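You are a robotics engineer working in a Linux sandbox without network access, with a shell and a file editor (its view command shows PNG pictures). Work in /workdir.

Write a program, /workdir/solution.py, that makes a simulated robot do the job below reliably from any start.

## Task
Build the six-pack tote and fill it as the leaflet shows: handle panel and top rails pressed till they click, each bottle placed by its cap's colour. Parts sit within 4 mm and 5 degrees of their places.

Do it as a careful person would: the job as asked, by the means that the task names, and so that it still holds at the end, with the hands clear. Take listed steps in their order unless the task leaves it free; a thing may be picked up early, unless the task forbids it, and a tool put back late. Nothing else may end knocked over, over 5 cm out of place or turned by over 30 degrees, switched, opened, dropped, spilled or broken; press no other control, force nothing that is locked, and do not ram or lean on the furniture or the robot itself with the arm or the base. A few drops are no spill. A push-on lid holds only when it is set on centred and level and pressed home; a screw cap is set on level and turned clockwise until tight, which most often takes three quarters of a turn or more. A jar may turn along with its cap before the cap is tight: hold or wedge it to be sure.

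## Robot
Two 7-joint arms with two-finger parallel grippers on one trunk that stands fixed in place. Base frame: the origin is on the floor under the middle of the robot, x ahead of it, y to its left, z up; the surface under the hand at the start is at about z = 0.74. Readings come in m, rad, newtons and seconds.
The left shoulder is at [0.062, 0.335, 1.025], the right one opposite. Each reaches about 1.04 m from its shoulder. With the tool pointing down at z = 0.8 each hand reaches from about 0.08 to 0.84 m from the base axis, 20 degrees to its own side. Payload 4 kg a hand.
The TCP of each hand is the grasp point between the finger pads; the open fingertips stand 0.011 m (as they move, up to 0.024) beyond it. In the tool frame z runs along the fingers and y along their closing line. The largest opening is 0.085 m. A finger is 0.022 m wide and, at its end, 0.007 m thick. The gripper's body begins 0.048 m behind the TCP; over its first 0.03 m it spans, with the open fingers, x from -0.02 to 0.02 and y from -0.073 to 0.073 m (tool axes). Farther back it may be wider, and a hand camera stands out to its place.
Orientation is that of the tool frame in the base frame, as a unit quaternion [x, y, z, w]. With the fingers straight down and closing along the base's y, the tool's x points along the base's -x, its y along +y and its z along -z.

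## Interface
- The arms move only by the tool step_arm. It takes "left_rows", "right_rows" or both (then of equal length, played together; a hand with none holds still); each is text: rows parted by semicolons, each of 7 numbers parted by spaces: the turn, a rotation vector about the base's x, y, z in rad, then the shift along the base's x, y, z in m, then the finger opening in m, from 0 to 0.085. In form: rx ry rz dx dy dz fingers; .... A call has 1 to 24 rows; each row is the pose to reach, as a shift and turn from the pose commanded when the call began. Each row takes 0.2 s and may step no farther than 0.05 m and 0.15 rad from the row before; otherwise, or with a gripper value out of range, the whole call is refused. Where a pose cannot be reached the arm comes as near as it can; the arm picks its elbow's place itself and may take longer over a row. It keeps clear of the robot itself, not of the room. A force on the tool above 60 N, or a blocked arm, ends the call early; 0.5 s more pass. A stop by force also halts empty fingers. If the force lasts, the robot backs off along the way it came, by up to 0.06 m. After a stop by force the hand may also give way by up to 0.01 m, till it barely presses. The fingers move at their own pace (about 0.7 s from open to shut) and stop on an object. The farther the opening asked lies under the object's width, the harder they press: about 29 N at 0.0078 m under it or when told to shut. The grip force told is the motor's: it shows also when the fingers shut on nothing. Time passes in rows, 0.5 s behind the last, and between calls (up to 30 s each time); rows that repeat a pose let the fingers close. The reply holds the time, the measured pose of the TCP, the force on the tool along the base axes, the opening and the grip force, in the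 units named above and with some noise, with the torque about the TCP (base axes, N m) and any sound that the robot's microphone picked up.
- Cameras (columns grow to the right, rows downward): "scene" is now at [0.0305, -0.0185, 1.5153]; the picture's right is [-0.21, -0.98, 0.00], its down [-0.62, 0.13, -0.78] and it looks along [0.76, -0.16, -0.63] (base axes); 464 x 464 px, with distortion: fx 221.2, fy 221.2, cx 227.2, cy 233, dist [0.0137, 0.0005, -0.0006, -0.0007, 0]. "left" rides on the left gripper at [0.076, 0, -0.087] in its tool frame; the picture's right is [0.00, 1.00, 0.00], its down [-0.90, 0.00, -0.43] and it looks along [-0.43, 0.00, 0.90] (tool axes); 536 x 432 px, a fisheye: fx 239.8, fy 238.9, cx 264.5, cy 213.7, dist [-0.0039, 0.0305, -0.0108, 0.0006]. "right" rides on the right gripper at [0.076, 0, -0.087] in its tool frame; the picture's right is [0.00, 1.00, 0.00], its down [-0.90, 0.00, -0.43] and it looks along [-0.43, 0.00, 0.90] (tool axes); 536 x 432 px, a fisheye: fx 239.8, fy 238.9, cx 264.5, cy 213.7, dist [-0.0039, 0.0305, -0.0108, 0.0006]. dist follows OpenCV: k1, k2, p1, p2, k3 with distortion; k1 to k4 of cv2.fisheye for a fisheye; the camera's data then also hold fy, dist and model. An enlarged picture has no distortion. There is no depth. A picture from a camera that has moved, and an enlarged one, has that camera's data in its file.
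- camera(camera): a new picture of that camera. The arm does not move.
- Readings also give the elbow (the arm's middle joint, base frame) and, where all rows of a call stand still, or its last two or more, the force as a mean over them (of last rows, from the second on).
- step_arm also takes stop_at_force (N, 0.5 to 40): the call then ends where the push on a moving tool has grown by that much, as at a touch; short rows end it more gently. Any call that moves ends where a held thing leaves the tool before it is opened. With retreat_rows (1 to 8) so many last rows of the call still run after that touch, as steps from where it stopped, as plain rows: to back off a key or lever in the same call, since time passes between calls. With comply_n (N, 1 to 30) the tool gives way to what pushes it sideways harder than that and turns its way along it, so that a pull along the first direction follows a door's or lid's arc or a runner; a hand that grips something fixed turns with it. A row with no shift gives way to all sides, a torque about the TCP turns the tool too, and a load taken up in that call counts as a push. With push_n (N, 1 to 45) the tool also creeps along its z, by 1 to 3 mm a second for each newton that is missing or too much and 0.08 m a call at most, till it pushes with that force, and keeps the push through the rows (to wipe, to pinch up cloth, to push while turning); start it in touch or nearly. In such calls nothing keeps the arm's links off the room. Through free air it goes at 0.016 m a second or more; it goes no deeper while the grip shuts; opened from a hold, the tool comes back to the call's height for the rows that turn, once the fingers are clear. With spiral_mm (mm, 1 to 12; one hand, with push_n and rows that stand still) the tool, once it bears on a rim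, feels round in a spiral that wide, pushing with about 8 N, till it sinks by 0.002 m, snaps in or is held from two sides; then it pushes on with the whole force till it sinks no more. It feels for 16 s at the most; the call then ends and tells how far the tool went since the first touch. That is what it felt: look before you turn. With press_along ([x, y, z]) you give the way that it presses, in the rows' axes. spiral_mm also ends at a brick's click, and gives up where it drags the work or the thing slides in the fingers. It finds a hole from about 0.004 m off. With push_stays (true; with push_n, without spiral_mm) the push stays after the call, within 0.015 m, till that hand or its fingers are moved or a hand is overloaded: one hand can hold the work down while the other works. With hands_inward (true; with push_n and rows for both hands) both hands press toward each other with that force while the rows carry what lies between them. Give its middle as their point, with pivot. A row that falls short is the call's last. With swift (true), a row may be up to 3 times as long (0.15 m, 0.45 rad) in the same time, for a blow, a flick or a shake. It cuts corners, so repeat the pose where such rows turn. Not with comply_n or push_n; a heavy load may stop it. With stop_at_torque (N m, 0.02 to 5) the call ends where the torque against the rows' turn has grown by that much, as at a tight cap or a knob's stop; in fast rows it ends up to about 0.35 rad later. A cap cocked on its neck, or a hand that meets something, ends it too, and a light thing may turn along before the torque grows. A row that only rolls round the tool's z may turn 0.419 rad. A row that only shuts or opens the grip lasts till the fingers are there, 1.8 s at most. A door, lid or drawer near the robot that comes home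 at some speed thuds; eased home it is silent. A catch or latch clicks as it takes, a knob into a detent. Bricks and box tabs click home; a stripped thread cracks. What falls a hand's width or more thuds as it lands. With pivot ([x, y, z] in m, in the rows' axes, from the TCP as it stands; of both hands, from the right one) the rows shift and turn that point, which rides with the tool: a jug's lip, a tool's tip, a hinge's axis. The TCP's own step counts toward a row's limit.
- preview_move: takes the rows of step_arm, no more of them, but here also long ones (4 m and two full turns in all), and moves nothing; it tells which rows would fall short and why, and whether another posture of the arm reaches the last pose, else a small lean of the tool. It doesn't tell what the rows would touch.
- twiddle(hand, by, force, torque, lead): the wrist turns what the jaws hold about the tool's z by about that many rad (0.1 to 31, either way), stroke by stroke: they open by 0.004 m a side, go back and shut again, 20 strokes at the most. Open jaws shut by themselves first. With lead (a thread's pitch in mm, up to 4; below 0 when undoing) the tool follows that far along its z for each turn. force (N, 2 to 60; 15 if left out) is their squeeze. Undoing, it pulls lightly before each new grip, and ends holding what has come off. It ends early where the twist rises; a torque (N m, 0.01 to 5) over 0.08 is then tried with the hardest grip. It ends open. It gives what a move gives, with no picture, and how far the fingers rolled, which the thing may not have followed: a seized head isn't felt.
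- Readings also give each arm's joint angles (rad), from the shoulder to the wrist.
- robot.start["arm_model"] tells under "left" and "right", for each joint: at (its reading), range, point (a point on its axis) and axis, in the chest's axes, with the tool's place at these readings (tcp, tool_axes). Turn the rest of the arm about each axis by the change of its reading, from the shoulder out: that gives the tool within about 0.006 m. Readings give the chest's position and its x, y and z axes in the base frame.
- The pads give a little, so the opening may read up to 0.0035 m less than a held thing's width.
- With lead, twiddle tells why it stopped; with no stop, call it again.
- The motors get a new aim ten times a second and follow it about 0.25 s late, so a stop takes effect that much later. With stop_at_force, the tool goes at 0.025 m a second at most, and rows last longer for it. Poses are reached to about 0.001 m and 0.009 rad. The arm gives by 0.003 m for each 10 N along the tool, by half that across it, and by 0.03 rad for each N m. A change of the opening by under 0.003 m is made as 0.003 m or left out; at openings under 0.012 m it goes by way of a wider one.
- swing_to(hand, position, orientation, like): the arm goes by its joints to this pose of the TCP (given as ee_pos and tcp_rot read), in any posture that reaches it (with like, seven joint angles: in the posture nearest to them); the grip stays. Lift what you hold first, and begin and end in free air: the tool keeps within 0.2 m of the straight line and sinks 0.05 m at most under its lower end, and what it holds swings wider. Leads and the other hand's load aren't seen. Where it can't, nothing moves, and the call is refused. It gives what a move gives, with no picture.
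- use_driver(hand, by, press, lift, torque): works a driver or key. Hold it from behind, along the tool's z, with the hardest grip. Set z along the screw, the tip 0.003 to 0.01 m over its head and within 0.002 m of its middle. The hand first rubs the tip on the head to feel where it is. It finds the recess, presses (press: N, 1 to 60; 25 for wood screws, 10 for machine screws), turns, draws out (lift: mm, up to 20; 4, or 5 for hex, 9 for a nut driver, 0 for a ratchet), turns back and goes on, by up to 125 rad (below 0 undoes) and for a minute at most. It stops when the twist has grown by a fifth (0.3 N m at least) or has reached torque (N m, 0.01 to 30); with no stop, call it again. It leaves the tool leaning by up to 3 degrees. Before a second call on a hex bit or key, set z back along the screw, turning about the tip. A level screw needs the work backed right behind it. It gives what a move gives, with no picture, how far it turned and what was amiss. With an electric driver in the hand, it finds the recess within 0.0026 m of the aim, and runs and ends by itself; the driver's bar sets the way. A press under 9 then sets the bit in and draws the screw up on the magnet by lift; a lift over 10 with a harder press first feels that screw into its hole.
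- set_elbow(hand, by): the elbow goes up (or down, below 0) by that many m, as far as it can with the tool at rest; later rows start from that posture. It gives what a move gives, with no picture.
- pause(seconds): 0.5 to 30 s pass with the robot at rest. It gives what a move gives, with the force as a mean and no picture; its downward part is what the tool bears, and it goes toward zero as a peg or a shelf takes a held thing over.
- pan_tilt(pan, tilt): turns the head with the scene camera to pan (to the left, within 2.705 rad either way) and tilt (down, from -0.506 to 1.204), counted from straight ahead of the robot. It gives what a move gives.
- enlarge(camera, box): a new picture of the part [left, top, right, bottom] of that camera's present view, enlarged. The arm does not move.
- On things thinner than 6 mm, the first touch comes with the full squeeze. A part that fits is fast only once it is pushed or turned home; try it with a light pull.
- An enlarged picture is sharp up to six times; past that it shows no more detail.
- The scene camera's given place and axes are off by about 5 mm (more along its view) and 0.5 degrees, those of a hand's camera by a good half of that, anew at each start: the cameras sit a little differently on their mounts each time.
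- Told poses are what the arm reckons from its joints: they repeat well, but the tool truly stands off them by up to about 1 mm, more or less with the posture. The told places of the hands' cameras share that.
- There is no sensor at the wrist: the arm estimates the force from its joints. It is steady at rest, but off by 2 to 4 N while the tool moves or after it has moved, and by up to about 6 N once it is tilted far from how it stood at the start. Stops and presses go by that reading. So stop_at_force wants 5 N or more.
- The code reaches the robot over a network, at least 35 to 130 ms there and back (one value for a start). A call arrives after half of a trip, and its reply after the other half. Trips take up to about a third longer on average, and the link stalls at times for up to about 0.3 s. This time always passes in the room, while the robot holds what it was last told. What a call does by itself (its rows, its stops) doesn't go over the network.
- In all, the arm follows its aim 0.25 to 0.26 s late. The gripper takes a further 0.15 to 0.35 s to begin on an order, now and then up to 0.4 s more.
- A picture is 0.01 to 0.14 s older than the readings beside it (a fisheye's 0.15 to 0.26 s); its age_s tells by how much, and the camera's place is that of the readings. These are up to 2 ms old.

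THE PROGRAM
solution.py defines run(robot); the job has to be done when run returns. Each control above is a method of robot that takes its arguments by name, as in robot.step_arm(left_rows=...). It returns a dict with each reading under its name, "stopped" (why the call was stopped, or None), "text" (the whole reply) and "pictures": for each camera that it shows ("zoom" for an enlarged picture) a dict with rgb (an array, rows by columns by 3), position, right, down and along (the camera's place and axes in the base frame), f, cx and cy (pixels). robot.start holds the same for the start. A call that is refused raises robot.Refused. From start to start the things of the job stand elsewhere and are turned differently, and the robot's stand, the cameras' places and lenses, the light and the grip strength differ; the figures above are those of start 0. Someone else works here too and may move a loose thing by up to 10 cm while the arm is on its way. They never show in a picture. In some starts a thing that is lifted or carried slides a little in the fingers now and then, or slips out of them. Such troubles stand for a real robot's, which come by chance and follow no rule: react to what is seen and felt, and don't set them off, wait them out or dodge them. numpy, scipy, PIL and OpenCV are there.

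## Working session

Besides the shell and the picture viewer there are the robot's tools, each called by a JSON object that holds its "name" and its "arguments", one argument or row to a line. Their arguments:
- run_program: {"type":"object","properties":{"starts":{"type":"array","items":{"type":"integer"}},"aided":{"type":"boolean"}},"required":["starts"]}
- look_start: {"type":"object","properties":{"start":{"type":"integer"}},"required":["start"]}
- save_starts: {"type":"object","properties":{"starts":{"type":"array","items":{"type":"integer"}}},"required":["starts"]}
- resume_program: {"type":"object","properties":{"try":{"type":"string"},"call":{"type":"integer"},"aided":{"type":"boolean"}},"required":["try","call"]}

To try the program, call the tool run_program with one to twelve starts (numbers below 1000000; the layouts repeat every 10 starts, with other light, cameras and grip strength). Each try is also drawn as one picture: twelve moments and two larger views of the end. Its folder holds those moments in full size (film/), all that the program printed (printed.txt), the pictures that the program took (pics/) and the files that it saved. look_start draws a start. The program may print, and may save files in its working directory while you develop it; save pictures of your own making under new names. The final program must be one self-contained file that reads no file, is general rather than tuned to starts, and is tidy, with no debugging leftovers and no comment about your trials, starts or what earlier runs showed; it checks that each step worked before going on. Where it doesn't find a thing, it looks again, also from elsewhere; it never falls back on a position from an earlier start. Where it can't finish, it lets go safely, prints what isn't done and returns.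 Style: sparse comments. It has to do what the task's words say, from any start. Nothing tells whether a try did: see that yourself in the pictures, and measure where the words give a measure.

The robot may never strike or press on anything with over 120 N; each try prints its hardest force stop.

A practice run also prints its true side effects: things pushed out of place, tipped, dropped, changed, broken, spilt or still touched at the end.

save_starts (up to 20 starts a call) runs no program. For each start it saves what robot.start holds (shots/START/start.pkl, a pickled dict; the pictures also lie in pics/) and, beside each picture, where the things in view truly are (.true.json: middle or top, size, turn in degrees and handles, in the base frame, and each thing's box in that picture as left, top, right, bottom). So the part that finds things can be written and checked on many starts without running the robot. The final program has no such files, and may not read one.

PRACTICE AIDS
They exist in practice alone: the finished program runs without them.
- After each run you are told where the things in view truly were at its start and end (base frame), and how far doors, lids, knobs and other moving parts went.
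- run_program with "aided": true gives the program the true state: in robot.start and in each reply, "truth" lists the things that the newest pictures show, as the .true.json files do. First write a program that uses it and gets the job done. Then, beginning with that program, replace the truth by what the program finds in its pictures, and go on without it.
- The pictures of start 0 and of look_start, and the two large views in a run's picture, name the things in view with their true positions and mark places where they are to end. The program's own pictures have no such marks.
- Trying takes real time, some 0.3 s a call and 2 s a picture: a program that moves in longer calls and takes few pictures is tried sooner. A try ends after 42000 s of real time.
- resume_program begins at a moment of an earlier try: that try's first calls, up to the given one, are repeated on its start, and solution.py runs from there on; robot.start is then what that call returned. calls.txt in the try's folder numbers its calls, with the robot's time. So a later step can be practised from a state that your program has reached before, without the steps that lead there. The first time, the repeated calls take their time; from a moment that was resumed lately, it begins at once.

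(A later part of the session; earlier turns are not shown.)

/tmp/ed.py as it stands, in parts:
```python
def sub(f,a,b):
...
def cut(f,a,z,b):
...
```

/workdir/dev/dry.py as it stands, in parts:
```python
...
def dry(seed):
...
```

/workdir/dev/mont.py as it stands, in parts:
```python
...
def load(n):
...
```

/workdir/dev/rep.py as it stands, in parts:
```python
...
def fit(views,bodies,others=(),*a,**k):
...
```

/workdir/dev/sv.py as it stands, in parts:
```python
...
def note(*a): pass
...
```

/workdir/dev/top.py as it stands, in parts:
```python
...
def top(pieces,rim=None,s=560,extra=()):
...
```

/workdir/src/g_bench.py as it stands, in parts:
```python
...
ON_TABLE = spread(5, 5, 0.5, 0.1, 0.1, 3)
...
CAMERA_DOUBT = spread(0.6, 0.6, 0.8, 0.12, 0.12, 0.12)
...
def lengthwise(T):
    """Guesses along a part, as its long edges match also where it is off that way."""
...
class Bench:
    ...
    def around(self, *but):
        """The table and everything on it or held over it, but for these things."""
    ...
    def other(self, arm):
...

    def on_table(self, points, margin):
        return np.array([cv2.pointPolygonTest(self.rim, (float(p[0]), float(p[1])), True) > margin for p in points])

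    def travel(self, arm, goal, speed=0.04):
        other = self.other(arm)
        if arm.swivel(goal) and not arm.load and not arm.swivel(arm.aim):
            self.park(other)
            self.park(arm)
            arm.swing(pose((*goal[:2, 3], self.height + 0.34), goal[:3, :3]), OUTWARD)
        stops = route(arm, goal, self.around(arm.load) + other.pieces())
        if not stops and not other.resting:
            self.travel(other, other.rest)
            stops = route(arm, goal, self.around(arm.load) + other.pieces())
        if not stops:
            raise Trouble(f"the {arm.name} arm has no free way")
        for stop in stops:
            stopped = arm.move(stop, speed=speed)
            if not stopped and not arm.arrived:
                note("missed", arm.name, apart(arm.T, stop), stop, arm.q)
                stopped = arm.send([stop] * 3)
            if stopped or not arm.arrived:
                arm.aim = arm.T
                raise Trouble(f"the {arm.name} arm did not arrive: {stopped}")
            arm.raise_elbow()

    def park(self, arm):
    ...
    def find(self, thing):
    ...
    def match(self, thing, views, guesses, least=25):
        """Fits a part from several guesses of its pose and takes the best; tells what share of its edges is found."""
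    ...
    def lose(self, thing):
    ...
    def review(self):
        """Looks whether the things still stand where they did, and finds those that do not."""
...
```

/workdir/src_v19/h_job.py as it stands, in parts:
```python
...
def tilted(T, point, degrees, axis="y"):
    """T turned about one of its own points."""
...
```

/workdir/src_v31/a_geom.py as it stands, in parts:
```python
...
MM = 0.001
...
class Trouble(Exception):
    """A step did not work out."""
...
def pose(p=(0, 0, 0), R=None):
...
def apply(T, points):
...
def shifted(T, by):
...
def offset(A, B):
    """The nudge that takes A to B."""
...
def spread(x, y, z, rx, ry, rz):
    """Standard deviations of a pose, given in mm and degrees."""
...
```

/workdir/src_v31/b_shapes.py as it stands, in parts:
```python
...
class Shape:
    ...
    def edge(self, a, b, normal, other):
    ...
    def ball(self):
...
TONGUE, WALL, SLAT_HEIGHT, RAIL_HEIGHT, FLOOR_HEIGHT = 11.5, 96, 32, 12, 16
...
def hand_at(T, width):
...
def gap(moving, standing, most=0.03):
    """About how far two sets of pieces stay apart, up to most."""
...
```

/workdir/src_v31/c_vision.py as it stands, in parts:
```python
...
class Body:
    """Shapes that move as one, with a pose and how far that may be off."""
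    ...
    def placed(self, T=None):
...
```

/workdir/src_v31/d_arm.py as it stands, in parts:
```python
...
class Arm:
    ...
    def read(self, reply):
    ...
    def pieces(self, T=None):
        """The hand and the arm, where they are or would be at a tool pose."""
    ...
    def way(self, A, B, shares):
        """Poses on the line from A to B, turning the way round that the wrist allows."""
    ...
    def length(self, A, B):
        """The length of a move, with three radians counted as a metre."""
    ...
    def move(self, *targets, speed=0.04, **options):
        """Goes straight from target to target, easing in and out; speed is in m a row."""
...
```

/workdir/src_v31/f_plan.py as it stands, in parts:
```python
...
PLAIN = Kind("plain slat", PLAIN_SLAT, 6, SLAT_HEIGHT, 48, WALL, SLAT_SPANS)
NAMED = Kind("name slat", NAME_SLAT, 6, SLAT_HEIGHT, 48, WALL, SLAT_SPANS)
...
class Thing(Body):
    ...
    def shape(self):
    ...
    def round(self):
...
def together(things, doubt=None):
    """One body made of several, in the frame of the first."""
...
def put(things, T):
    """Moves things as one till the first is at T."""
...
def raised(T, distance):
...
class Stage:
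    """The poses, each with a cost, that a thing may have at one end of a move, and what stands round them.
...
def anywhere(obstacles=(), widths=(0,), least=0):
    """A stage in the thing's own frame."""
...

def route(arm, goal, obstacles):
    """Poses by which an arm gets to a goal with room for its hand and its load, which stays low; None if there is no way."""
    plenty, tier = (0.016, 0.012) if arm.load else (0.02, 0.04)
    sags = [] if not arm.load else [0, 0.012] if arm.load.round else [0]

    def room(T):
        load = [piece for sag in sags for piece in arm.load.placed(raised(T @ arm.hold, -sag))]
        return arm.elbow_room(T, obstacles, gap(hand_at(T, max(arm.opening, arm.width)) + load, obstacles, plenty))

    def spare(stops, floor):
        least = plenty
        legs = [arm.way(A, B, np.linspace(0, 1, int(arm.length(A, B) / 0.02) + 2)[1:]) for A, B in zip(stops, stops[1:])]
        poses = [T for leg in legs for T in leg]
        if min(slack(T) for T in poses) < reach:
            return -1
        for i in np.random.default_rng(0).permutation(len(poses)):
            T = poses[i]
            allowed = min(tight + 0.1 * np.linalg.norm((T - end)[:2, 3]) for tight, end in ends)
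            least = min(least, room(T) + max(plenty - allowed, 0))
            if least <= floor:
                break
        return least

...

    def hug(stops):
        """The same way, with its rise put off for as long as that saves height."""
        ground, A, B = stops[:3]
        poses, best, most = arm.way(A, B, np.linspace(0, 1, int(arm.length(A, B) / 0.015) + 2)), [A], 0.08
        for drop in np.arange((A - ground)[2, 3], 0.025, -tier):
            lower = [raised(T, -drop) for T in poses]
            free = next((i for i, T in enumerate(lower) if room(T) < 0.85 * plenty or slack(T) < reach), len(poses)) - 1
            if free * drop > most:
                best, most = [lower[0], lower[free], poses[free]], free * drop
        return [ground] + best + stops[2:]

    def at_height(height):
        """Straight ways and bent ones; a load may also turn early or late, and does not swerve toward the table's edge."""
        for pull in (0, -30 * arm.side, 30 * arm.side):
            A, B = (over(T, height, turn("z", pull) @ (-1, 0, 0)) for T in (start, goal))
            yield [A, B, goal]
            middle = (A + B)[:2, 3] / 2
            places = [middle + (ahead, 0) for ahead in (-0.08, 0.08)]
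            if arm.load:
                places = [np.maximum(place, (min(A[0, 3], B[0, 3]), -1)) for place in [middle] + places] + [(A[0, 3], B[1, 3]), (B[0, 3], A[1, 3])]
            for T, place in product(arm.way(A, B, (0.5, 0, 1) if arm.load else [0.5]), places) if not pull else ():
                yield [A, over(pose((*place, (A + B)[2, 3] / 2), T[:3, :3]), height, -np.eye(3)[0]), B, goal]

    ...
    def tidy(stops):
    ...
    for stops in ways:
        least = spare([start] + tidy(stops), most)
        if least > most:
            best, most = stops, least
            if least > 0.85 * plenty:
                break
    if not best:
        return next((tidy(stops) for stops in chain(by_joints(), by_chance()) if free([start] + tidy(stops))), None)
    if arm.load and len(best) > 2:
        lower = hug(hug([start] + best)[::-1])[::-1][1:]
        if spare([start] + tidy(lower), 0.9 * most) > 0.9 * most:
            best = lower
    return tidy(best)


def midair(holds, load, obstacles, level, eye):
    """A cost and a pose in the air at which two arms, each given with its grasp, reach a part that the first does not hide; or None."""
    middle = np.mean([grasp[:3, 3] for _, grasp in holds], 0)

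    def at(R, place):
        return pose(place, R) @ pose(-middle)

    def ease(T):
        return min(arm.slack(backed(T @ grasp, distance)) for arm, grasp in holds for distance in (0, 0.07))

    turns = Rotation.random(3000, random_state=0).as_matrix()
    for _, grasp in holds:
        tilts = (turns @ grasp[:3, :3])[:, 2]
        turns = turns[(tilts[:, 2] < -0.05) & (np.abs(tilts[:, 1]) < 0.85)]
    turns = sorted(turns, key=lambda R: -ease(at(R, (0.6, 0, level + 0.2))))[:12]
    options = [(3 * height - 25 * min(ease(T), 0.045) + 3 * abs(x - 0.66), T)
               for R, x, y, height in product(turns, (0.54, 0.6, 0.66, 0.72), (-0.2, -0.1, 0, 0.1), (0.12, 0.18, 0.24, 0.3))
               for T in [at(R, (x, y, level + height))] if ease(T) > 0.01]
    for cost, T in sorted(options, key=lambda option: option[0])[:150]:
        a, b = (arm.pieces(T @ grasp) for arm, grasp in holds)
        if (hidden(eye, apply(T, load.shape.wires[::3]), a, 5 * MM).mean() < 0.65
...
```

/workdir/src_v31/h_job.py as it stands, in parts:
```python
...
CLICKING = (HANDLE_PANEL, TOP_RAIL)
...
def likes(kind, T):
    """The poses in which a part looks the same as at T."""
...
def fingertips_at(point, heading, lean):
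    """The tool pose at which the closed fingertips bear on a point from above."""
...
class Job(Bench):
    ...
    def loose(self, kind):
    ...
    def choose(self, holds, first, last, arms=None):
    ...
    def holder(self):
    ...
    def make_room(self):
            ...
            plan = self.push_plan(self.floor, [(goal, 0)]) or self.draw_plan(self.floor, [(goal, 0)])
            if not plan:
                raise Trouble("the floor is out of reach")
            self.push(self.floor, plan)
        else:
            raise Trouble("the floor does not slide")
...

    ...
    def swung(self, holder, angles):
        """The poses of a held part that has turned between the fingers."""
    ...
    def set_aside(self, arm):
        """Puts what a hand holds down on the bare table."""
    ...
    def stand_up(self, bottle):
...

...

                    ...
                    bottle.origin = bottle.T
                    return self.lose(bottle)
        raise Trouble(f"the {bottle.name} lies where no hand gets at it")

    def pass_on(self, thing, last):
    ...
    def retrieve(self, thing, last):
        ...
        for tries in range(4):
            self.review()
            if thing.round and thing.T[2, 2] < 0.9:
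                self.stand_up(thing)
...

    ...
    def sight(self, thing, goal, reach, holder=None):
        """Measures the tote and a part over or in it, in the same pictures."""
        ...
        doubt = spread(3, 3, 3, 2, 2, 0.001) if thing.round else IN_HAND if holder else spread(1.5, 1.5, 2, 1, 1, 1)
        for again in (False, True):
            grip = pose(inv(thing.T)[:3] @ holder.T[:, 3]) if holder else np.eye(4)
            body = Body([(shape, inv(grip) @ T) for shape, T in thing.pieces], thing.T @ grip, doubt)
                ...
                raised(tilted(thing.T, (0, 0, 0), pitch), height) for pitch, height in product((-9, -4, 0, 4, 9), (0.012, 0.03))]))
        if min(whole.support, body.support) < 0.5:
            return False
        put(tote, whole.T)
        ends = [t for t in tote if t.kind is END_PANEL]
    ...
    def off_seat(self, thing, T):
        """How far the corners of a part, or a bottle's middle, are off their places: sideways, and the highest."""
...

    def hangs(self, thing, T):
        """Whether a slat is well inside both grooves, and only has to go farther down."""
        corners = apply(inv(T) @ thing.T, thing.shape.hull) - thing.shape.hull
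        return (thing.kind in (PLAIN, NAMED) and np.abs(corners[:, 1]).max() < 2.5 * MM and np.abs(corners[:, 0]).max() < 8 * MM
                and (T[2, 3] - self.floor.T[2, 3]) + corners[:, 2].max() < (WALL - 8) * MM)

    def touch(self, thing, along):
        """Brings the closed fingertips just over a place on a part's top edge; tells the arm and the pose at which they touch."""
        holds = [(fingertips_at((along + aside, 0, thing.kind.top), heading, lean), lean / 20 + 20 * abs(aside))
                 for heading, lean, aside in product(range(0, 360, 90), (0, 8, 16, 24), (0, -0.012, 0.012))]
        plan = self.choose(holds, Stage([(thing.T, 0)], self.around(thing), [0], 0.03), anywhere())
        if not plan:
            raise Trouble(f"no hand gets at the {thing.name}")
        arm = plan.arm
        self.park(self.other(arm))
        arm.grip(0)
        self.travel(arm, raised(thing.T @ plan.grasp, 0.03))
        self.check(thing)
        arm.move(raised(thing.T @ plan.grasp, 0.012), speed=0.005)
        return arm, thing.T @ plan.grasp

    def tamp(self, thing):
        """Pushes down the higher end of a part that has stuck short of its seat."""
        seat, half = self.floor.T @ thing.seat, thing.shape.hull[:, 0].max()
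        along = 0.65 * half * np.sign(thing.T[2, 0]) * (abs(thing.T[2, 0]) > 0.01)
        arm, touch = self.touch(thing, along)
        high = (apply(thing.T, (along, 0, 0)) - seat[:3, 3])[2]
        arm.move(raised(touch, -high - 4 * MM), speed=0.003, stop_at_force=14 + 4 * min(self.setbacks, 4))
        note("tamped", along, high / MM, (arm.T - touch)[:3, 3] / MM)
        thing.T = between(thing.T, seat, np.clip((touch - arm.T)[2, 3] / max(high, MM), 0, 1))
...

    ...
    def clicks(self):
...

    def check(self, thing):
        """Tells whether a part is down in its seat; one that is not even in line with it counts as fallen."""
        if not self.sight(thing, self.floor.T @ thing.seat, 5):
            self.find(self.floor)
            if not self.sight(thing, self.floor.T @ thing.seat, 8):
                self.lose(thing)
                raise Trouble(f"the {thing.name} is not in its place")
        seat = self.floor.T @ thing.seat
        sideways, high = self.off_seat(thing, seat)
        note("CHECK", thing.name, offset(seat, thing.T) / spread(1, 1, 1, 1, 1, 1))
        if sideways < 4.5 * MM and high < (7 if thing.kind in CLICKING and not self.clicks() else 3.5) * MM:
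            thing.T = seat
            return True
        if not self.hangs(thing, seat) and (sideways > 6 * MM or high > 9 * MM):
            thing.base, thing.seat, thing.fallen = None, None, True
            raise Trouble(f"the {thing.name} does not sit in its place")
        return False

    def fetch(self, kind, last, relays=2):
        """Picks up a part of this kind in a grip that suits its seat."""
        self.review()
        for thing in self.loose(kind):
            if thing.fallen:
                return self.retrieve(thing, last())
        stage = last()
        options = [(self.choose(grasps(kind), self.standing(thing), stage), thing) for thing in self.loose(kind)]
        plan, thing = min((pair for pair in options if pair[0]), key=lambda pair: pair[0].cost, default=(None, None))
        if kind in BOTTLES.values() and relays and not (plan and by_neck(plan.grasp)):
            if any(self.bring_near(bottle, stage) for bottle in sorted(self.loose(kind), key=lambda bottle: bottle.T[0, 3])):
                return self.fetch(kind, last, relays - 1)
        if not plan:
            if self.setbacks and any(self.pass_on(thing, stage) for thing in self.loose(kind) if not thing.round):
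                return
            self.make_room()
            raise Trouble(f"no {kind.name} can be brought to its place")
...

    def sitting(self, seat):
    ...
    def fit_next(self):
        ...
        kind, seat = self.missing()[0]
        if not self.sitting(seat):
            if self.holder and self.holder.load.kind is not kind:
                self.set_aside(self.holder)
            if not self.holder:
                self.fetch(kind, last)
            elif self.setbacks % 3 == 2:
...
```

```bash
cd /workdir; cat > /tmp/e1.py <<'EOF'
exec(open('/tmp/ed.py').read())
cut('h_job.py','''        for again in (False, True):
            grip = pose(inv(thing.T)[:3]''','''        if min(whole.support, body.support) < 0.5:
            return False
        put(tote, whole.T)''','''
        def fitted():
            grip = pose(inv(thing.T)[:3] @ holder.T[:, 3]) if holder else np.eye(4)
            body = Body([(shape, inv(grip) @ T) for shape, T in thing.pieces], thing.T @ grip, doubt)
            whole = together(tote, ON_TABLE * 0.5)
            fit(views, [whole, body], self.around(thing, *tote), (reach, 2, 1.2), CAMERA_DOUBT)
            note("sight", whole.support, whole.seen, body.support, body.seen, offset(self.floor.T, whole.T) / spread(1, 1, 1, 1, 1, 1),
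                 offset(thing.T @ grip, body.T) / spread(1, 1, 1, 1, 1, 1))
            return whole, body, grip

        whole, body, grip = first = fitted()
        if body.support < 0.78 and whole.support > 0.55 and not thing.round:
            self.match(thing, views, [thing.T] + (self.swung(holder, range(-33, 34, 6)) if holder else [
                raised(tilted(thing.T, (0, 0, 0), pitch), height) for pitch, height in product((-9, -4, 0, 4, 9), (0.012, 0.03))]))
            second = fitted()
            whole, body, grip = second if second[1].support > body.support + 0.06 else first
''')
EOF
python3 /tmp/e1.py; cat dev/rep.py | head -30; cat dev/build.sh; nproc; dev/b.sh None 99; python3 /tmp/t2.py 2>&1 | grep -v marks | cut -c1-160
```

```text
# replay harness: exec(open('dev/rep.py').read()); robot=Replay('runs/..'); then call job code
exec(open('/workdir/dev/off.py').read())
exec(open('/workdir/dev/head.py').read())
import os
class Done(BaseException): pass
class Replay:
    class Refused(Exception): pass
    def __init__(self,folder,upto=1e9):
        d=pickle.load(open(folder+'/log.pkl','rb')); self.start,self.all=d['start'],d['log']; self.log=[]; self.t=0; self.upto=upto
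        self.files=[f for f in sorted(glob.glob(folder+'/pics/*.png'),key=lambda f:int(os.path.basename(f).split('_')[0])) if not os.path.basename(f).startswith('000')]
        k=max(len(self.files)-sum(len(r['pictures']) for _,_,r in self.all),0); self.file_of={}
        for i,(n,kw,r) in enumerate(self.all):
            for c in r['pictures']:
                self.file_of[i,c]=self.files[k] if k<len(self.files) else None; k+=1
        _rec[0]=self
    def pic(self,i):
        c,p=list(self.all[i][2]['pictures'].items())[0]; return dict(p,rgb=cv2.imread(self.file_of[i,c])[...,::-1].copy())
    def __getattr__(self,name):
        def call(**kw):
            i=len(self.log)
            if i>=min(len(self.all),self.upto): raise Done()
            n,k,r=self.all[i]
            if n!=name: print('DIVERGED at',i,n,name); raise Done()
            self.log.append(n); self.t=r.get('t',self.t); r=dict(r); r['pictures']={c:self.pic(i) for c in r['pictures']}
            return r
        return call
FITS=[]
_fit=fit
def fit(views,bodies,others=(),*a,**k):
    pre=[b.T.copy() for b in bodies]; vpre=[v.T.copy() for v in views]; r=_fit(views,bodies,others,*a,**k)
#!/bin/sh
cd /workdir; cat src/[a-y]_*.py dev/head.py "$@" > solution.py; python3 -m pyflakes solution.py 2>/dev/null; python3 -c "import ast;ast.parse(open('solution.py').read())"
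2
--- 0 0 0
 581    0 sight 0.87 1413 0.87 73 [ 0.22  0.16  0.05 -0.03 -0.01 -0.09] [ 0.    0.53 -0.34  0.07  0.07 -0.28]
True [ 0.77 -0.37] True
 581    0 sight 0.87 1628 0.78 115 [ 0.42 -0.61  0.    0.   -0.01  0.04] [ 0.    0.   -0.22  0.29 -0.03  0.14]
 581    0 match name slat 0.86 124 [667.2 -183.8 803.3|-0.30 -0.05 -94.23]
 581    0 sight 0.88 1627 0.78 114 [ 0.35 -0.57  0.01  0.   -0.01  0.04] [ 0.    0.04  0.07  0.18  0.05 -0.01]
 581    0 CHECK name slat [-0.8   0.09 -0.73  0.43 -0.04 -0.01]
True
--- 1 0 -1
 581    0 sight 0.87 1413 0.87 76 [ 0.23  0.15  0.05 -0.03 -0.01 -0.09] [ 0.    0.52 -1.27  0.07  0.05 -0.29]
True [ 1.18 -0.31] True
 581    0 sight 0.87 1627 0.76 118 [ 0.42 -0.61  0.01  0.   -0.01  0.04] [ 0.   -0.02 -0.26  0.31 -0.01  0.13]
 581    0 match name slat 0.86 133 [668.2 -168.8 804.7|-0.20 -1.18 -94.32]
 581    0 sight 0.87 1625 0.79 116 [ 0.35 -0.55  0.    0.   -0.    0.04] [ 0.2   0.07 -0.02  0.17  0.09  0.02]
 581    0 CHECK name slat [-1.8   0.08 -0.74  0.47 -0.01 -0.01]
True
--- -1 0.5 1
 581    0 sight 0.87 1413 0.88 71 [ 0.27  0.15  0.05 -0.03 -0.01 -0.09] [-0.    0.46  0.74  0.1  -0.44 -0.35]
True [ 1.68 -0.3 ] True
 581    0 sight 0.88 1625 0.79 112 [ 0.37 -0.61  0.01  0.   -0.01  0.04] [ 0.    0.08 -0.41  0.26 -0.04  0.21]
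 581    0 CHECK name slat [ 0.57  0.08 -0.76  0.45 -0.1  -0.03]
True
--- 0 -0.5 -2
 581    0 sight 0.87 1413 0.87 76 [ 0.29  0.16  0.05 -0.03 -0.01 -0.08] [ 0.    0.45 -0.07  0.08  0.45 -0.36]
True [ 2.29 -0.14] True
 581    0 sight 0.88 1626 0.77 116 [ 0.36 -0.62  0.01  0.   -0.01  0.04] [ 0.   -0.   -0.48  0.26  0.04  0.17]
 581    0 match name slat 0.86 128 [667.3 -181.6 803.3|-0.23 -0.03 -94.27]
 581    0 sight 0.87 1625 0.77 117 [ 0.29 -0.57  0.01  0.   -0.01  0.04] [ 0.    0.04  0.04  0.15  0.04 -0.02]
 581    0 CHECK name slat [-3.04  0.01 -0.75  0.42 -0.09 -0.07]
True
--- 0 0 2
 581    0 sight 0.87 1413 0.93 71 [ 0.27  0.16  0.05 -0.03 -0.01 -0.09] [ 0.    0.47 -0.2   0.08  0.03 -0.32]
True [ 2.25 -0.29] True
 581    0 sight 0.87 1626 0.82 112 [ 0.4  -0.61  0.01  0.   -0.01  0.04] [ 0.   -0.11 -0.42  0.09 -0.06  0.1 ]
 581    0 CHECK name slat [ 1.22 -0.08 -0.82  0.26 -0.09 -0.07]
True
```

```bash
cd /workdir; for s in 0 2 4 6; do (RISK=1 timeout 560 python3 dev/dry.py $s $((s+2)) > /tmp/dry_$s.out 2>&1 &) ; done; sleep 240; cat /tmp/dry_[0246].out
```

```text
(no output)
```

```bash
cd /workdir; cat > /tmp/e2.py <<'EOF'
exec(open('/tmp/ed.py').read())
cut('h_job.py','''    def hangs(self, thing, T):''','''    def tamp(self, thing):''','''    def hangs(self, thing, T):
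        """Whether a slat is well inside both grooves, which then settle its place lengthwise."""
        corners = apply(inv(T) @ thing.T, thing.shape.hull) - thing.shape.hull
        inside = (thing.kind in (PLAIN, NAMED) and np.abs(corners[:, 1]).max() < 2.5 * MM and np.abs(corners[:, 0]).max() < 0.03
                  and (T[2, 3] - self.floor.T[2, 3]) + corners[:, 2].max() < (WALL - 8) * MM)
        if inside and not self.holder:
            thing.T = thing.T @ pose((-corners[:, 0].mean(), 0, 0))
        return inside

    def hover(self, thing, along=0):
        """Brings the closed fingertips well over a place on a part's top edge; tells the plan for touching it there."""
        holds = [(fingertips_at((along + aside, 0, thing.kind.top), heading, lean), lean / 20 + 20 * abs(aside))
                 for heading, lean, aside in product(range(0, 360, 90), (0, 8, 16, 24), (0, -0.012, 0.012))]
        plan = self.choose(holds, Stage([(thing.T, 0)], self.around(thing), [0], 0.03), anywhere())
        if not plan:
            raise Trouble(f"no hand gets at the {thing.name}")
        self.park(self.other(plan.arm))
        plan.arm.grip(0)
        self.travel(plan.arm, raised(thing.T @ plan.grasp, 0.03))
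        return plan

    def touch(self, thing, along):
        """Brings the closed fingertips close to a place on a part's top edge; tells the arm and the pose at which they touch."""
        plan = self.hover(thing, along)
        self.check(thing)
        plan.arm.move(raised(thing.T @ plan.grasp, 0.012), speed=0.005)
        return plan.arm, thing.T @ plan.grasp

''')
cut('h_job.py','''    def check(self, thing):''','''    def fetch(self''','''    def check(self, thing):
        """Tells whether a part is down in its seat; one that is not even in line with it counts as fallen."""
        if all(arm.resting for arm in self.arms.values()):
            with suppress(Trouble):
                self.hover(thing)
        seen = self.sight(thing, self.floor.T @ thing.seat, 5)
        if not seen:
            self.find(self.floor)
            with suppress(Trouble):
                self.hover(thing)
            seen = self.sight(thing, self.floor.T @ thing.seat, 8)
        seat = self.floor.T @ thing.seat
        hanging = self.hangs(thing, seat)
        sideways, high = self.off_seat(thing, seat)
        note("CHECK", thing.name, seen, offset(seat, thing.T) / spread(1, 1, 1, 1, 1, 1))
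        if not seen or not hanging and (sideways > 6 * MM or high > 9 * MM):
            thing.origin, thing.trace = seat, ()
            self.lose(thing)
            raise Trouble(f"the {thing.name} does not sit in its place")
        down = sideways < 4.5 * MM and high < (7 if thing.kind in CLICKING and not self.clicks() else 3.5) * MM
        if down:
            thing.T = seat
        return down

    def adopt(self, kind, seat):
        """Counts a fallen part as put in if it is found in its seat."""
        for thing, (T, _) in product(self.loose(kind), likes(kind, seat)):
            sideways, high = self.off_seat(thing, self.floor.T @ T)
            if thing.T[2, 2] > 0.9 and (sideways < 4.5 * MM and high < 8 * MM or self.hangs(thing, self.floor.T @ T)):
                note("ADOPT", thing.name)
                thing.base, thing.seat, thing.fallen = self.floor, T, False
                return

''')
sub('h_job.py','''        """Picks up a part of this kind in a grip that suits its seat."""
        self.review()
''','''        """Picks up a part of this kind in a grip that suits its seat."""
''')
sub('h_job.py','''                return self.fetch(kind, last, relays - 1)''','''                self.review()
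                return self.fetch(kind, last, relays - 1)''')
sub('h_job.py','''        if not self.sitting(seat):
            if self.holder and self.holder.load.kind is not kind:
                self.set_aside(self.holder)
            if not self.holder:
''','''        if self.holder and (self.sitting(seat) or self.holder.load.kind is not kind):
            self.set_aside(self.holder)
        if not (self.holder or self.sitting(seat)):
            self.review()
            self.adopt(kind, seat)
        if not self.sitting(seat):
            if not self.holder:
''')
sub('h_job.py','''        if not plan:
            raise Trouble(f"the {thing.name} lies where no hand gets at it")
        note("DRAG"''','''        if not plan:
            self.lose(thing)
            raise Trouble(f"the {thing.name} lies where no hand gets at it")
        note("DRAG"''')
sub('h_job.py','''                    return self.lose(bottle)
        raise Trouble(''','''                    return self.lose(bottle)
        self.lose(bottle)
        raise Trouble(''')
EOF
python3 /tmp/e2.py; sleep 200; cat /tmp/dry_[0246].out
```

```text
tr:80/13/53 ep:51/10/61 ep:67/14/60 dd:53/14/61 dd:43/14/62 hp:70/14/61 ps:37/13/68 ps:73/16/54 ns:45/13/68 ns:79/15/54 ps:50/13/68 ps:78/16/54 tr:52/17/60 tr:43/14/53 rb:72/14/66 yb:85/14/67 bb:58/14/61 rb:63/15/57 yb:52/14/58 bb:109/27/56 risk 1.312
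0 ok 19 265s maxcost 1.4 []
tr:20/2/53 ep:61/10/60 ep:63/13/60 dd:48/14/61 dd:39/14/62 hp:71/13/62 ps:42/13/65 ps:66/15/55 ns:46/13/65 ns:67/15/55 ps:55/13/66 ps:79/16/54 tr:16/14/60 tr:50/16/63 rb:62/15/66 yb:104/25/57 bb:64/14/60 rb:112/25/57 yb:59/14/58 bb:98/27/55 risk 1.531
2 ok 19 252s maxcost 1.6 []
tr:36/3/55 ep:55/10/62 ep:64/14/60 dd:49/14/61 dd:38/14/62 hp:61/14/61 ps:44/13/68 ps:72/15/54 ns:49/13/68 ns:81/15/54 ps:51/13/68 ps:90/16/52 tr:32/14/58 tr:60/23/63 rb:69/15/66 yb:75/14/67 bb:59/14/62 rb:117/25/57 yb:51/14/57 bb:103/27/54 risk 1.480
4 ok 19 261s maxcost 1.6 []
tr:45/3/56 ep:50/10/62 ep:64/14/61 dd:49/14/61 dd:38/14/61 hp:58/13/61 ps:44/13/61 ps:57/15/54 ns:48/13/63 ns:65/15/54 ps:51/13/65 ps:74/15/54 tr:44/16/61 tr:70/17/62 rb:62/15/66 yb:98/27/66 bb:63/14/56 rb:89/25/56 yb:55/14/56 bb:99/27/52 risk 1.481
6 ok 19 240s maxcost 1.4 []
```

```bash
cd /workdir; cp -r src /tmp/src_pre_route; cat > /tmp/e3.py <<'EOF'
exec(open('/tmp/ed.py').read())
sub('f_plan.py','''def route(arm, goal, obstacles):
    """Poses by which an arm gets to a goal with room for its hand and its load, which stays low; None if there is no way."""''',
'''def route(arm, goal, obstacles, peril=None):
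    """Poses by which an arm gets to a goal with room for its hand and its load; None if there is no way.

    Peril tells how much harm it would do if the load fell from a tool pose.
    """''')
cut('f_plan.py','''    def hug(stops):''','''    def at_height(height):''','''    def stake(stops):
        return sum(0.003 + arm.length(A, B) * np.mean([peril(T) for T in arm.way(A, B, (0.1, 0.35, 0.65, 0.9))]) for A, B in zip(stops, stops[1:]))

    def bent(stops, least):
        """The same way, bent bit by bit to where less is at stake."""
        rng = np.random.default_rng(0)
        for size in np.linspace(0.07, 0.015, 350):
            i = rng.integers(len(stops) - 1)
            old = stops[i:i + rng.integers(2, 5)]
            places = np.sort(rng.uniform(0, len(old) - 1, rng.choice(3, p=(0.1, 0.5, 0.4))))
            places = np.where(rng.random(len(places)) < 0.5, places, np.clip(places.round(), 0.5, len(old) - 1.5) if len(old) < 3 else
                              np.clip(places.round(), 1, len(old) - 2))
            step = size * rng.normal(size=3) * (rng.random(3) < ((0, 0, 1) if arm.load.round else (0.6, 0.3, 0.7)))
            new = [old[0], *(shifted(arm.way(*old[int(s):int(s) + 2], [s % 1])[0], step) for s in np.sort(places)), old[-1]]
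            if stake(new) < stake(old) and spare(new, least) > least:
                stops[i:i + len(old)] = new
        return stops[1:]

''')
cut('f_plan.py','''    if arm.load and len(best) > 2:''','''

def midair''','''    return tidy(bent([start] + tidy(best), 0.87 * plenty) if arm.load and len(best) > 2 else best)
''')
sub('g_bench.py','''    def travel(self, arm, goal, speed=0.04):
        other = self.other(arm)
''','''    def travel(self, arm, goal, speed=0.04):
        def peril(T):
            """A load falls the worse the higher it is, and the nearer the table's edge."""
            corners = apply(T @ arm.hold, arm.load.shape.box)
            height = max(corners[:, 2].min() - self.height, 0.035)
            return height + 3 * max(height + 0.03 - self.margins([corners.mean(0), T[:3, 3]]).min(), 0)

        other = self.other(arm)
''')
s=open('/workdir/src/g_bench.py').read()
s=s.replace("stops = route(arm, goal, self.around(arm.load) + other.pieces())","stops = route(arm, goal, self.around(arm.load) + other.pieces(), peril)")
s=s.replace('''    def on_table(self, points, margin):
        return np.array([cv2.pointPolygonTest(self.rim, (float(p[0]), float(p[1])), True) > margin for p in points])
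''','''    def margins(self, points):
        """How far inside the table's rim some points lie."""
        return np.array([cv2.pointPolygonTest(self.rim, (float(p[0]), float(p[1])), True) for p in points])

    def on_table(self, points, margin):
        return self.margins(points) > margin
''')
open('/workdir/src/g_bench.py','w').write(s)
EOF
python3 /tmp/e3.py; cat dev/off.py | head -20; cat > dev/routes.py <<'EOF'
# routes.py SEED : a dry job that draws every carry (top and side)
import sys
sys.argv[0]='x'
exec(open('/workdir/dev/dry.py').read())
ims=[]; _route=route; LAST=int(sys.argv[2]) if len(sys.argv)>2 else 99
class Enough(BaseException): pass
def route(arm,goal,obs,peril=None):
    t0=time.process_time(); stops=_route(arm,goal,obs,peril); dt=time.process_time()-t0
    if arm.load and stops and len(stops)>1:
        job=arm.job; S=[arm.aim]+stops
        P=[T for A,B in zip(S,S[1:]) for T in arm.way(A,B,np.linspace(0,1,int(arm.length(A,B)/.005)+2))]
        room=min(gap(hand_at(T,arm.width)+arm.load.placed(T@arm.hold),obs,.02) for T in P[::2])
        c=np.array([apply(T@arm.hold,arm.load.shape.ball[0]) for T in P]); low=np.array([apply(T@arm.hold,arm.load.shape.hull)[:,2].min()-.74 for T in P])
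        s=560; im=top(obs[:-1][:len(job.around(arm.load))-1],job.rim)
        Q=lambda p:np.round(np.c_[(0.62-np.asarray(p)[:,1])*s,(1.2-np.asarray(p)[:,0])*s]).astype(np.int32)
        for T in S: cv2.polylines(im,[cv2.convexHull(Q(apply(T@arm.hold,arm.load.shape.hull)))],True,(255,0,255),1)
        cv2.polylines(im,[Q(c)],False,(0,0,255),2)
        cv2.polylines(im,[np.c_[Q(c)[:,0],(200-low*s)].astype(np.int32)],False,(255,0,0),2); cv2.line(im,(0,200),(840,200),(255,0,0))
        cv2.putText(im,'%s n%d %.1fs room %.0f'%(arm.load.name,len(stops),dt,room/MM),(150,60),0,.8,(0,0,0),2); ims.append(im[30:440,100:760])
        print(arm.load.name,len(stops),'%.1fs'%dt,'room %.0f'%(room/MM),'len %.2f'%sum(arm.length(A,B) for A,B in zip(S,S[1:])),flush=True)
        if len(ims)>=LAST: raise Enough
    return stops
try: dry(int(sys.argv[1]))
except Enough: pass
ims+=[ims[0]*0]*(-len(ims)%4)
cv2.imwrite('/tmp/routes%s.png'%sys.argv[1],cv2.resize(np.vstack([np.hstack(ims[i:i+4]) for i in range(0,len(ims),4)]),None,fx=.6,fy=.6,interpolation=cv2.INTER_AREA))
EOF
cat /tmp/dry_[0246].out | tail -8; pkill -f dry.py; RISK=1 python3 dev/routes.py 0
```

```text
import pickle,glob,time
for f in sorted(glob.glob(__import__('os').environ.get('SRC','/workdir/src')+'/[a-y]_*.py')): exec(compile(open(f).read(),f,'exec'))
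exec(open('/workdir/dev/mont.py').read().split("if __name__")[0])
np.set_printoptions(precision=3,suppress=True,linewidth=200)
def L(n): return pickle.load(open(n+'.pkl','rb'))
def tool(d,h): return pose(d['state'][h+'_ee_pos'],Rotation.from_quat(d['state'][h+'_tcp_rot']).as_matrix())
def V(n,mount=np.zeros(6)):
    d=L(n); bl=[(gripper_shape(int(1000*d["state"][h+"_gripper_width"])),tool(d,h)) for h in HANDS]
    v=View(d['pic'],d['cam'],mount,blockers=bl); v.d=d; return v
def draw(view,bodies,others=(),s=2,gain=1.2):
    im=cv2.resize(np.clip(view.picture['rgb'][...,::-1]*gain,0,255).astype(np.uint8),None,fx=s,fy=s,interpolation=cv2.INTER_CUBIC)
    obs=[p for b in bodies for p in b.placed()]+list(others)
    for b in bodies:
        e=Edges(b,view,obs,1.5,7)
        if not e.count: continue
        ok=((np.abs(e.steps)<1.5*np.hypot(.6,.3*e.scale)[:,None])*e.strength).max(1)>.25
        for p,o in zip(e.pixels,ok): cv2.circle(im,tuple(np.round(((p+.5)*s-.5)*8).astype(int)),10,(0,255,0) if o else (0,0,255),-1,cv2.LINE_AA,3)
    return im
def residuals(views,body,others=(),minn=3):
    """per model edge: mean outward residual in mm"""
tr:36/3/55 ep:55/10/62 ep:64/14/60 dd:49/14/61 dd:38/14/62 hp:61/14/61 ps:44/13/68 ps:72/15/54 ns:49/13/68 ns:81/15/54 ps:51/13/68 ps:90/16/52 tr:32/14/58 tr:60/23/63 rb:69/15/66 yb:75/14/67 bb:59/14/62 rb:117/25/57 yb:51/14/57 bb:103/27/54 risk 1.480
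4 ok 19 261s maxcost 1.6 []
tr:59/4/53 ep:54/10/61 ep:61/14/60 dd:43/14/60 dd:40/14/60 hp:68/13/60 ps:37/13/67 ps:74/15/53 ns:41/13/67 ns:70/15/53 ps:47/13/67 ps:60/16/51 tr:52/16/59 tr:81/22/52 rb:58/15/65 yb:75/14/65 bb:53/14/65 rb:115/25/55 yb:54/15/56 bb:108/26/55 risk 1.384
5 ok 19 215s maxcost 1.6 []
tr:45/3/56 ep:50/10/62 ep:64/14/61 dd:49/14/61 dd:38/14/61 hp:58/13/61 ps:44/13/61 ps:57/15/54 ns:48/13/63 ns:65/15/54 ps:51/13/65 ps:74/15/54 tr:44/16/61 tr:70/17/62 rb:62/15/66 yb:98/27/66 bb:63/14/56 rb:89/25/56 yb:55/14/56 bb:99/27/52 risk 1.481
6 ok 19 240s maxcost 1.4 []
tr:22/2/53 ep:62/10/60 ep:63/14/62 dd:48/14/62 dd:38/14/63 hp:69/13/62 ps:58/13/66 ps:71/15/55 ns:57/13/67 ns:74/15/55 ps:44/13/69 ps:74/14/55 tr:34/14/61 tr:63/14/53 rb:70/14/67 yb:86/15/68 bb:57/14/64 rb:87/25/58 yb:46/14/58 bb:104/26/53 risk 1.349
7 ok 19 238s maxcost 1.4 []
top rail 5 5.8s room 7 len 0.99
end panel 4 3.2s room 7 len 0.96
end panel 5 3.2s room 13 len 0.58
divider 3 3.1s room 17 len 0.41
divider 4 2.8s room 15 len 0.32
handle panel 4 2.9s room 13 len 0.75
plain slat 3 2.0s room 7 len 0.40
plain slat 4 3.3s room 9 len 0.55
name slat 3 1.6s room 7 len 0.40
name slat 4 3.5s room 8 len 0.66
plain slat 3 1.6s room 10 len 0.38
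plain slat 4 4.7s room 10 len 0.55
top rail 4 3.4s room 3 len 0.40
top rail 4 3.6s room 6 len 0.63
red-capped bottle 2 3.5s room 15 len 0.53
yellow-capped bottle 4 4.4s room 11 len 0.88
blue-capped bottle 3 4.6s room 11 len 0.47
red-capped bottle 3 3.7s room 12 len 0.51
yellow-capped bottle 3 4.1s room 14 len 0.44
blue-capped bottle 6 7.1s room 12 len 0.90
tr:66/4/53 ep:48/10/59 ep:64/14/60 dd:43/15/61 dd:33/14/62 hp:67/15/61 ps:38/13/68 ps:54/15/52 ns:45/13/68 ns:64/14/52 ps:48/13/68 ps:65/16/54 tr:45/14/60 tr:53/14/53 rb:53/17/66 yb:74/15/67 bb:49/16/61 rb:53/16/57 yb:44/15/58 bb:90/31/56 risk 1.116
0 ok 19 156s maxcost 1.4 []
```

View /tmp/routes0.png

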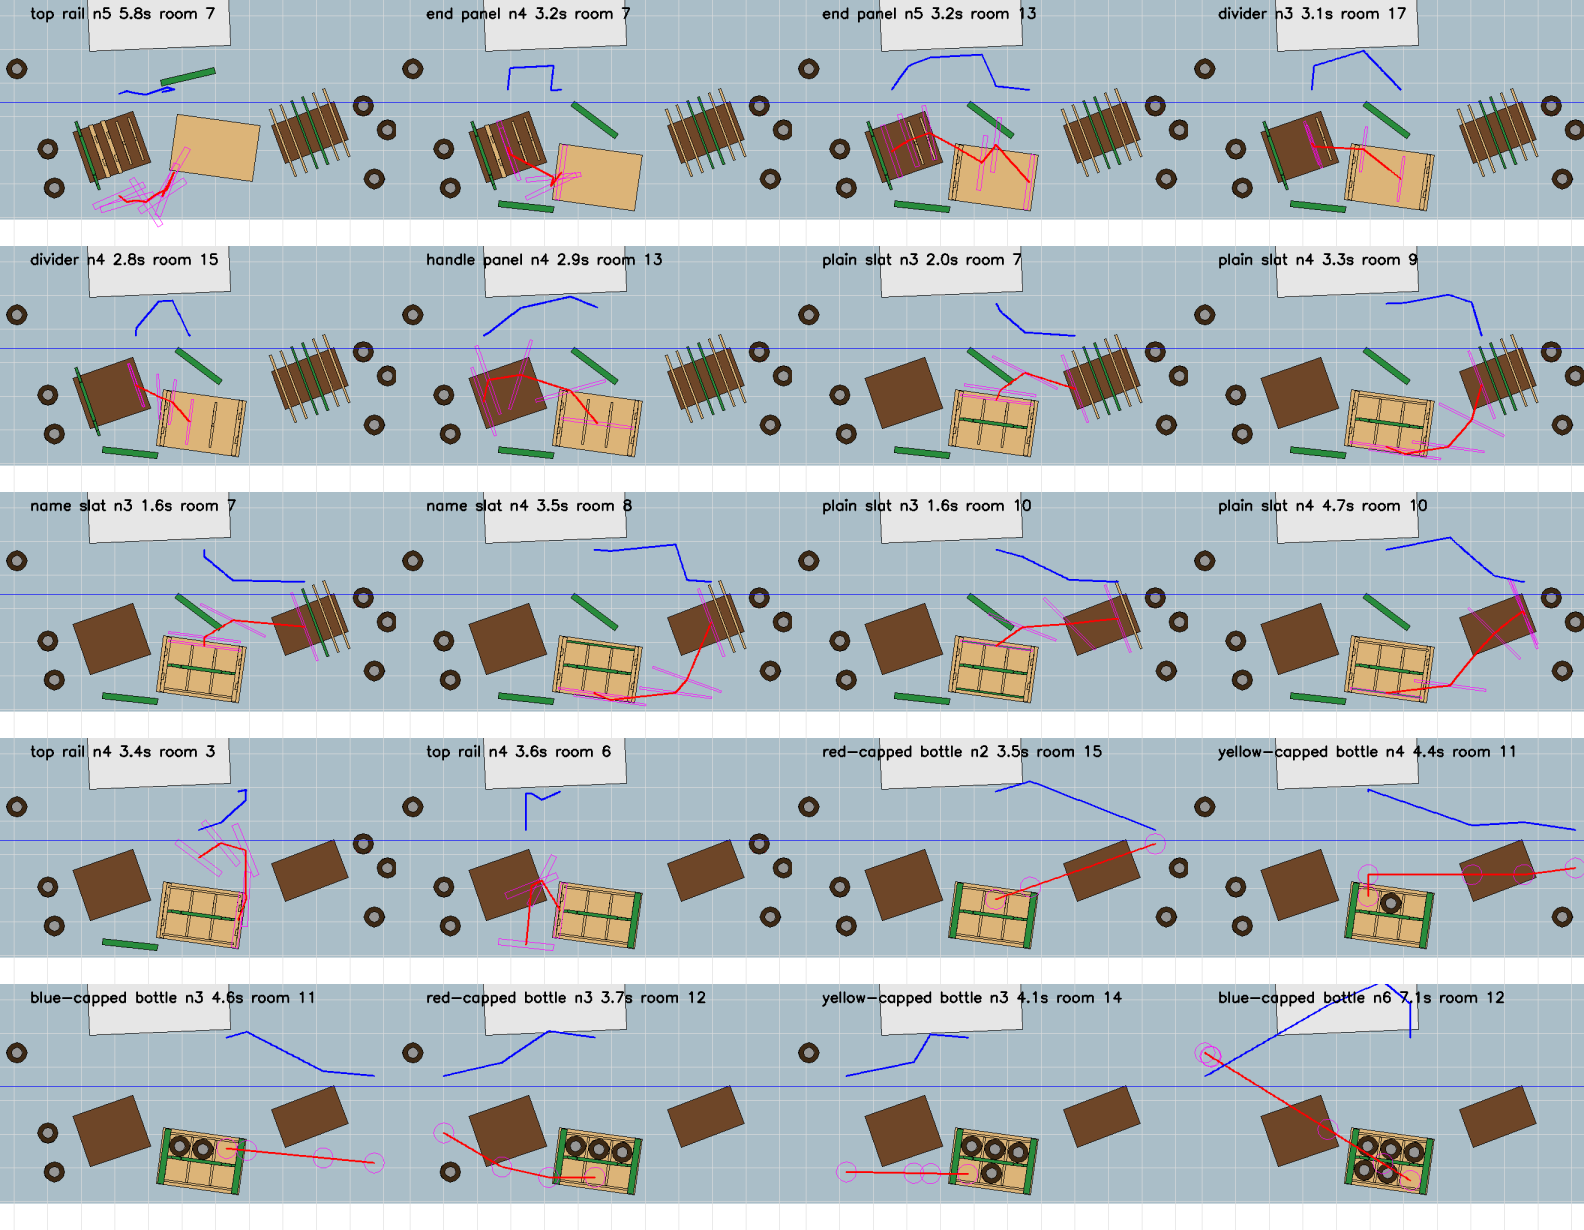

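```bash
cd /workdir; cat > /tmp/e4.py <<'EOF'
exec(open('/tmp/ed.py').read())
cut('f_plan.py','''    def bent(stops, least):''','''    def at_height(height):''','''    def along(stops, share):
        share = np.clip(share, 0, len(stops) - 1.000001)
        return arm.way(*stops[int(share):int(share) + 2], [share % 1])[0]

    def bent(stops, least):
        """The same way, bent bit by bit to where less is at stake."""
        rng = np.random.default_rng(0)
        for size in np.linspace(0.07, 0.015, 400):
            i = rng.integers(len(stops) - 1)
            old = stops[i:i + rng.integers(2, 6)]
            shares = range(1, len(old) - 1) if rng.random() < 0.3 else np.sort(rng.uniform(0, len(old) - 1, rng.integers(3)))
            *step, lead = rng.normal(size=4) * size * (1, 1, 1, 8) * (rng.random(4) < ((0, 0, 1, 0) if arm.load.round else (0.6, 0.3, 0.7, 0.3)))
            new = [old[0], *(pose(along(old, s)[:3, 3] + step, along(old, s + lead)[:3, :3]) for s in shares), old[-1]]
            if stake(new) < stake(old) - 1e-4 and spare(new, least, 0.009) > least:
                stops[i:i + len(old)] = new
        return stops[1:]

''')
sub('f_plan.py','def spare(stops, floor):','def spare(stops, floor, pitch=0.02):')
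sub('f_plan.py','int(arm.length(A, B) / 0.02) + 2)[1:]) for A, B in zip(stops, stops[1:])]','int(arm.length(A, B) / pitch) + 2)[1:]) for A, B in zip(stops, stops[1:])]')
EOF
python3 /tmp/e4.py
sed -i "s/'room %.0f'%(room\/MM),'len/'room %.0f'%(room\/MM),'ends',[round(gap(hand_at(T,arm.width)+arm.load.placed(T@arm.hold),obs,.02)\/MM) for T in (S[0],S[-1])],'len/" dev/routes.py
(RISK=1 python3 dev/routes.py 1 > /tmp/o1 2>&1 &); RISK=1 python3 dev/routes.py 0; sleep 20; cat /tmp/o1
```

```text
top rail 4 7.0s room 7 ends [14, 7] len 0.99
end panel 4 3.7s room 7 ends [7, 20] len 0.93
end panel 4 4.1s room 13 ends [13, 20] len 0.57
divider 3 3.6s room 15 ends [19, 20] len 0.42
divider 3 3.3s room 17 ends [19, 20] len 0.32
handle panel 4 3.4s room 14 ends [19, 20] len 0.68
plain slat 2 2.4s room 9 ends [18, 9] len 0.36
plain slat 5 4.1s room 9 ends [18, 9] len 0.67
name slat 3 2.2s room 7 ends [17, 8] len 0.43
name slat 4 4.6s room 8 ends [17, 8] len 0.64
plain slat 3 2.2s room 9 ends [15, 9] len 0.39
plain slat 3 5.2s room 13 ends [14, 14] len 0.54
top rail 3 4.4s room 4 ends [13, 4] len 0.39
top rail 4 4.3s room 7 ends [19, 7] len 0.62
red-capped bottle 4 4.6s room 19 ends [20, 15] len 0.63
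yellow-capped bottle 2 5.9s room 11 ends [20, 11] len 0.82
blue-capped bottle 2 5.5s room 14 ends [20, 11] len 0.46
red-capped bottle 4 4.4s room 12 ends [12, 13] len 0.51
yellow-capped bottle 3 4.2s room 12 ends [20, 12] len 0.43
blue-capped bottle 5 8.7s room 12 ends [20, 12] len 0.90
tr:77/13/53 ep:46/10/62 ep:63/15/60 dd:44/15/61 dd:33/13/62 hp:66/14/61 ps:36/14/68 ps:62/14/52 ns:45/13/68 ns:59/13/52 ps:50/13/68 ps:65/14/54 tr:43/16/60 tr:43/14/53 rb:63/14/66 yb:70/15/67 bb:48/15/61 rb:52/16/57 yb:44/15/58 bb:90/28/56 risk 1.165
0 ok 19 172s maxcost 1.4 []
end panel 3 4.3s room 7 ends [7, 20] len 0.96
end panel 4 4.5s room 13 ends [13, 20] len 0.67
divider 4 3.4s room 13 ends [19, 20] len 0.44
divider 3 3.6s room 16 ends [19, 20] len 0.36
handle panel 3 3.4s room 16 ends [18, 20] len 0.40
plain slat 2 2.5s room 8 ends [17, 8] len 0.58
plain slat 3 3.6s room 8 ends [17, 8] len 0.58
name slat 3 3.5s room 9 ends [17, 8] len 0.58
name slat 3 4.2s room 9 ends [17, 8] len 0.64
plain slat 4 3.2s room 9 ends [13, 8] len 0.61
plain slat 5 6.1s room 7 ends [11, 7] len 0.76
top rail 2 1.7s room 5 ends [20, 4] len 0.36
top rail 4 4.4s room 4 ends [13, 4] len 0.37
red-capped bottle 2 2.7s room 20 ends [20, 20] len 0.49
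red-capped bottle 2 3.1s room 13 ends [20, 13] len 0.25
yellow-capped bottle 6 7.8s room 12 ends [17, 12] len 0.76
blue-capped bottle 2 3.9s room 11 ends [20, 11] len 0.42
red-capped bottle 3 5.2s room 14 ends [20, 14] len 0.58
yellow-capped bottle 6 5.4s room 10 ends [20, 11] len 0.50
blue-capped bottle 6 6.0s room 13 ends [20, 12] len 0.90
tr:21/2/54 ep:45/10/60 ep:66/13/62 dd:45/14/62 dd:37/13/61 hp:50/13/61 ps:40/13/68 ps:54/13/54 ns:50/13/68 ns:57/17/54 ps:56/13/68 ps:65/15/54 tr:43/14/58 tr:38/14/60 rb:75/14/66 yb:78/27/65 bb:42/18/62 rb:57/16/56 yb:51/16/55 bb:92/28/50 risk 1.267
1 ok 19 149s maxcost 3.3 []
```

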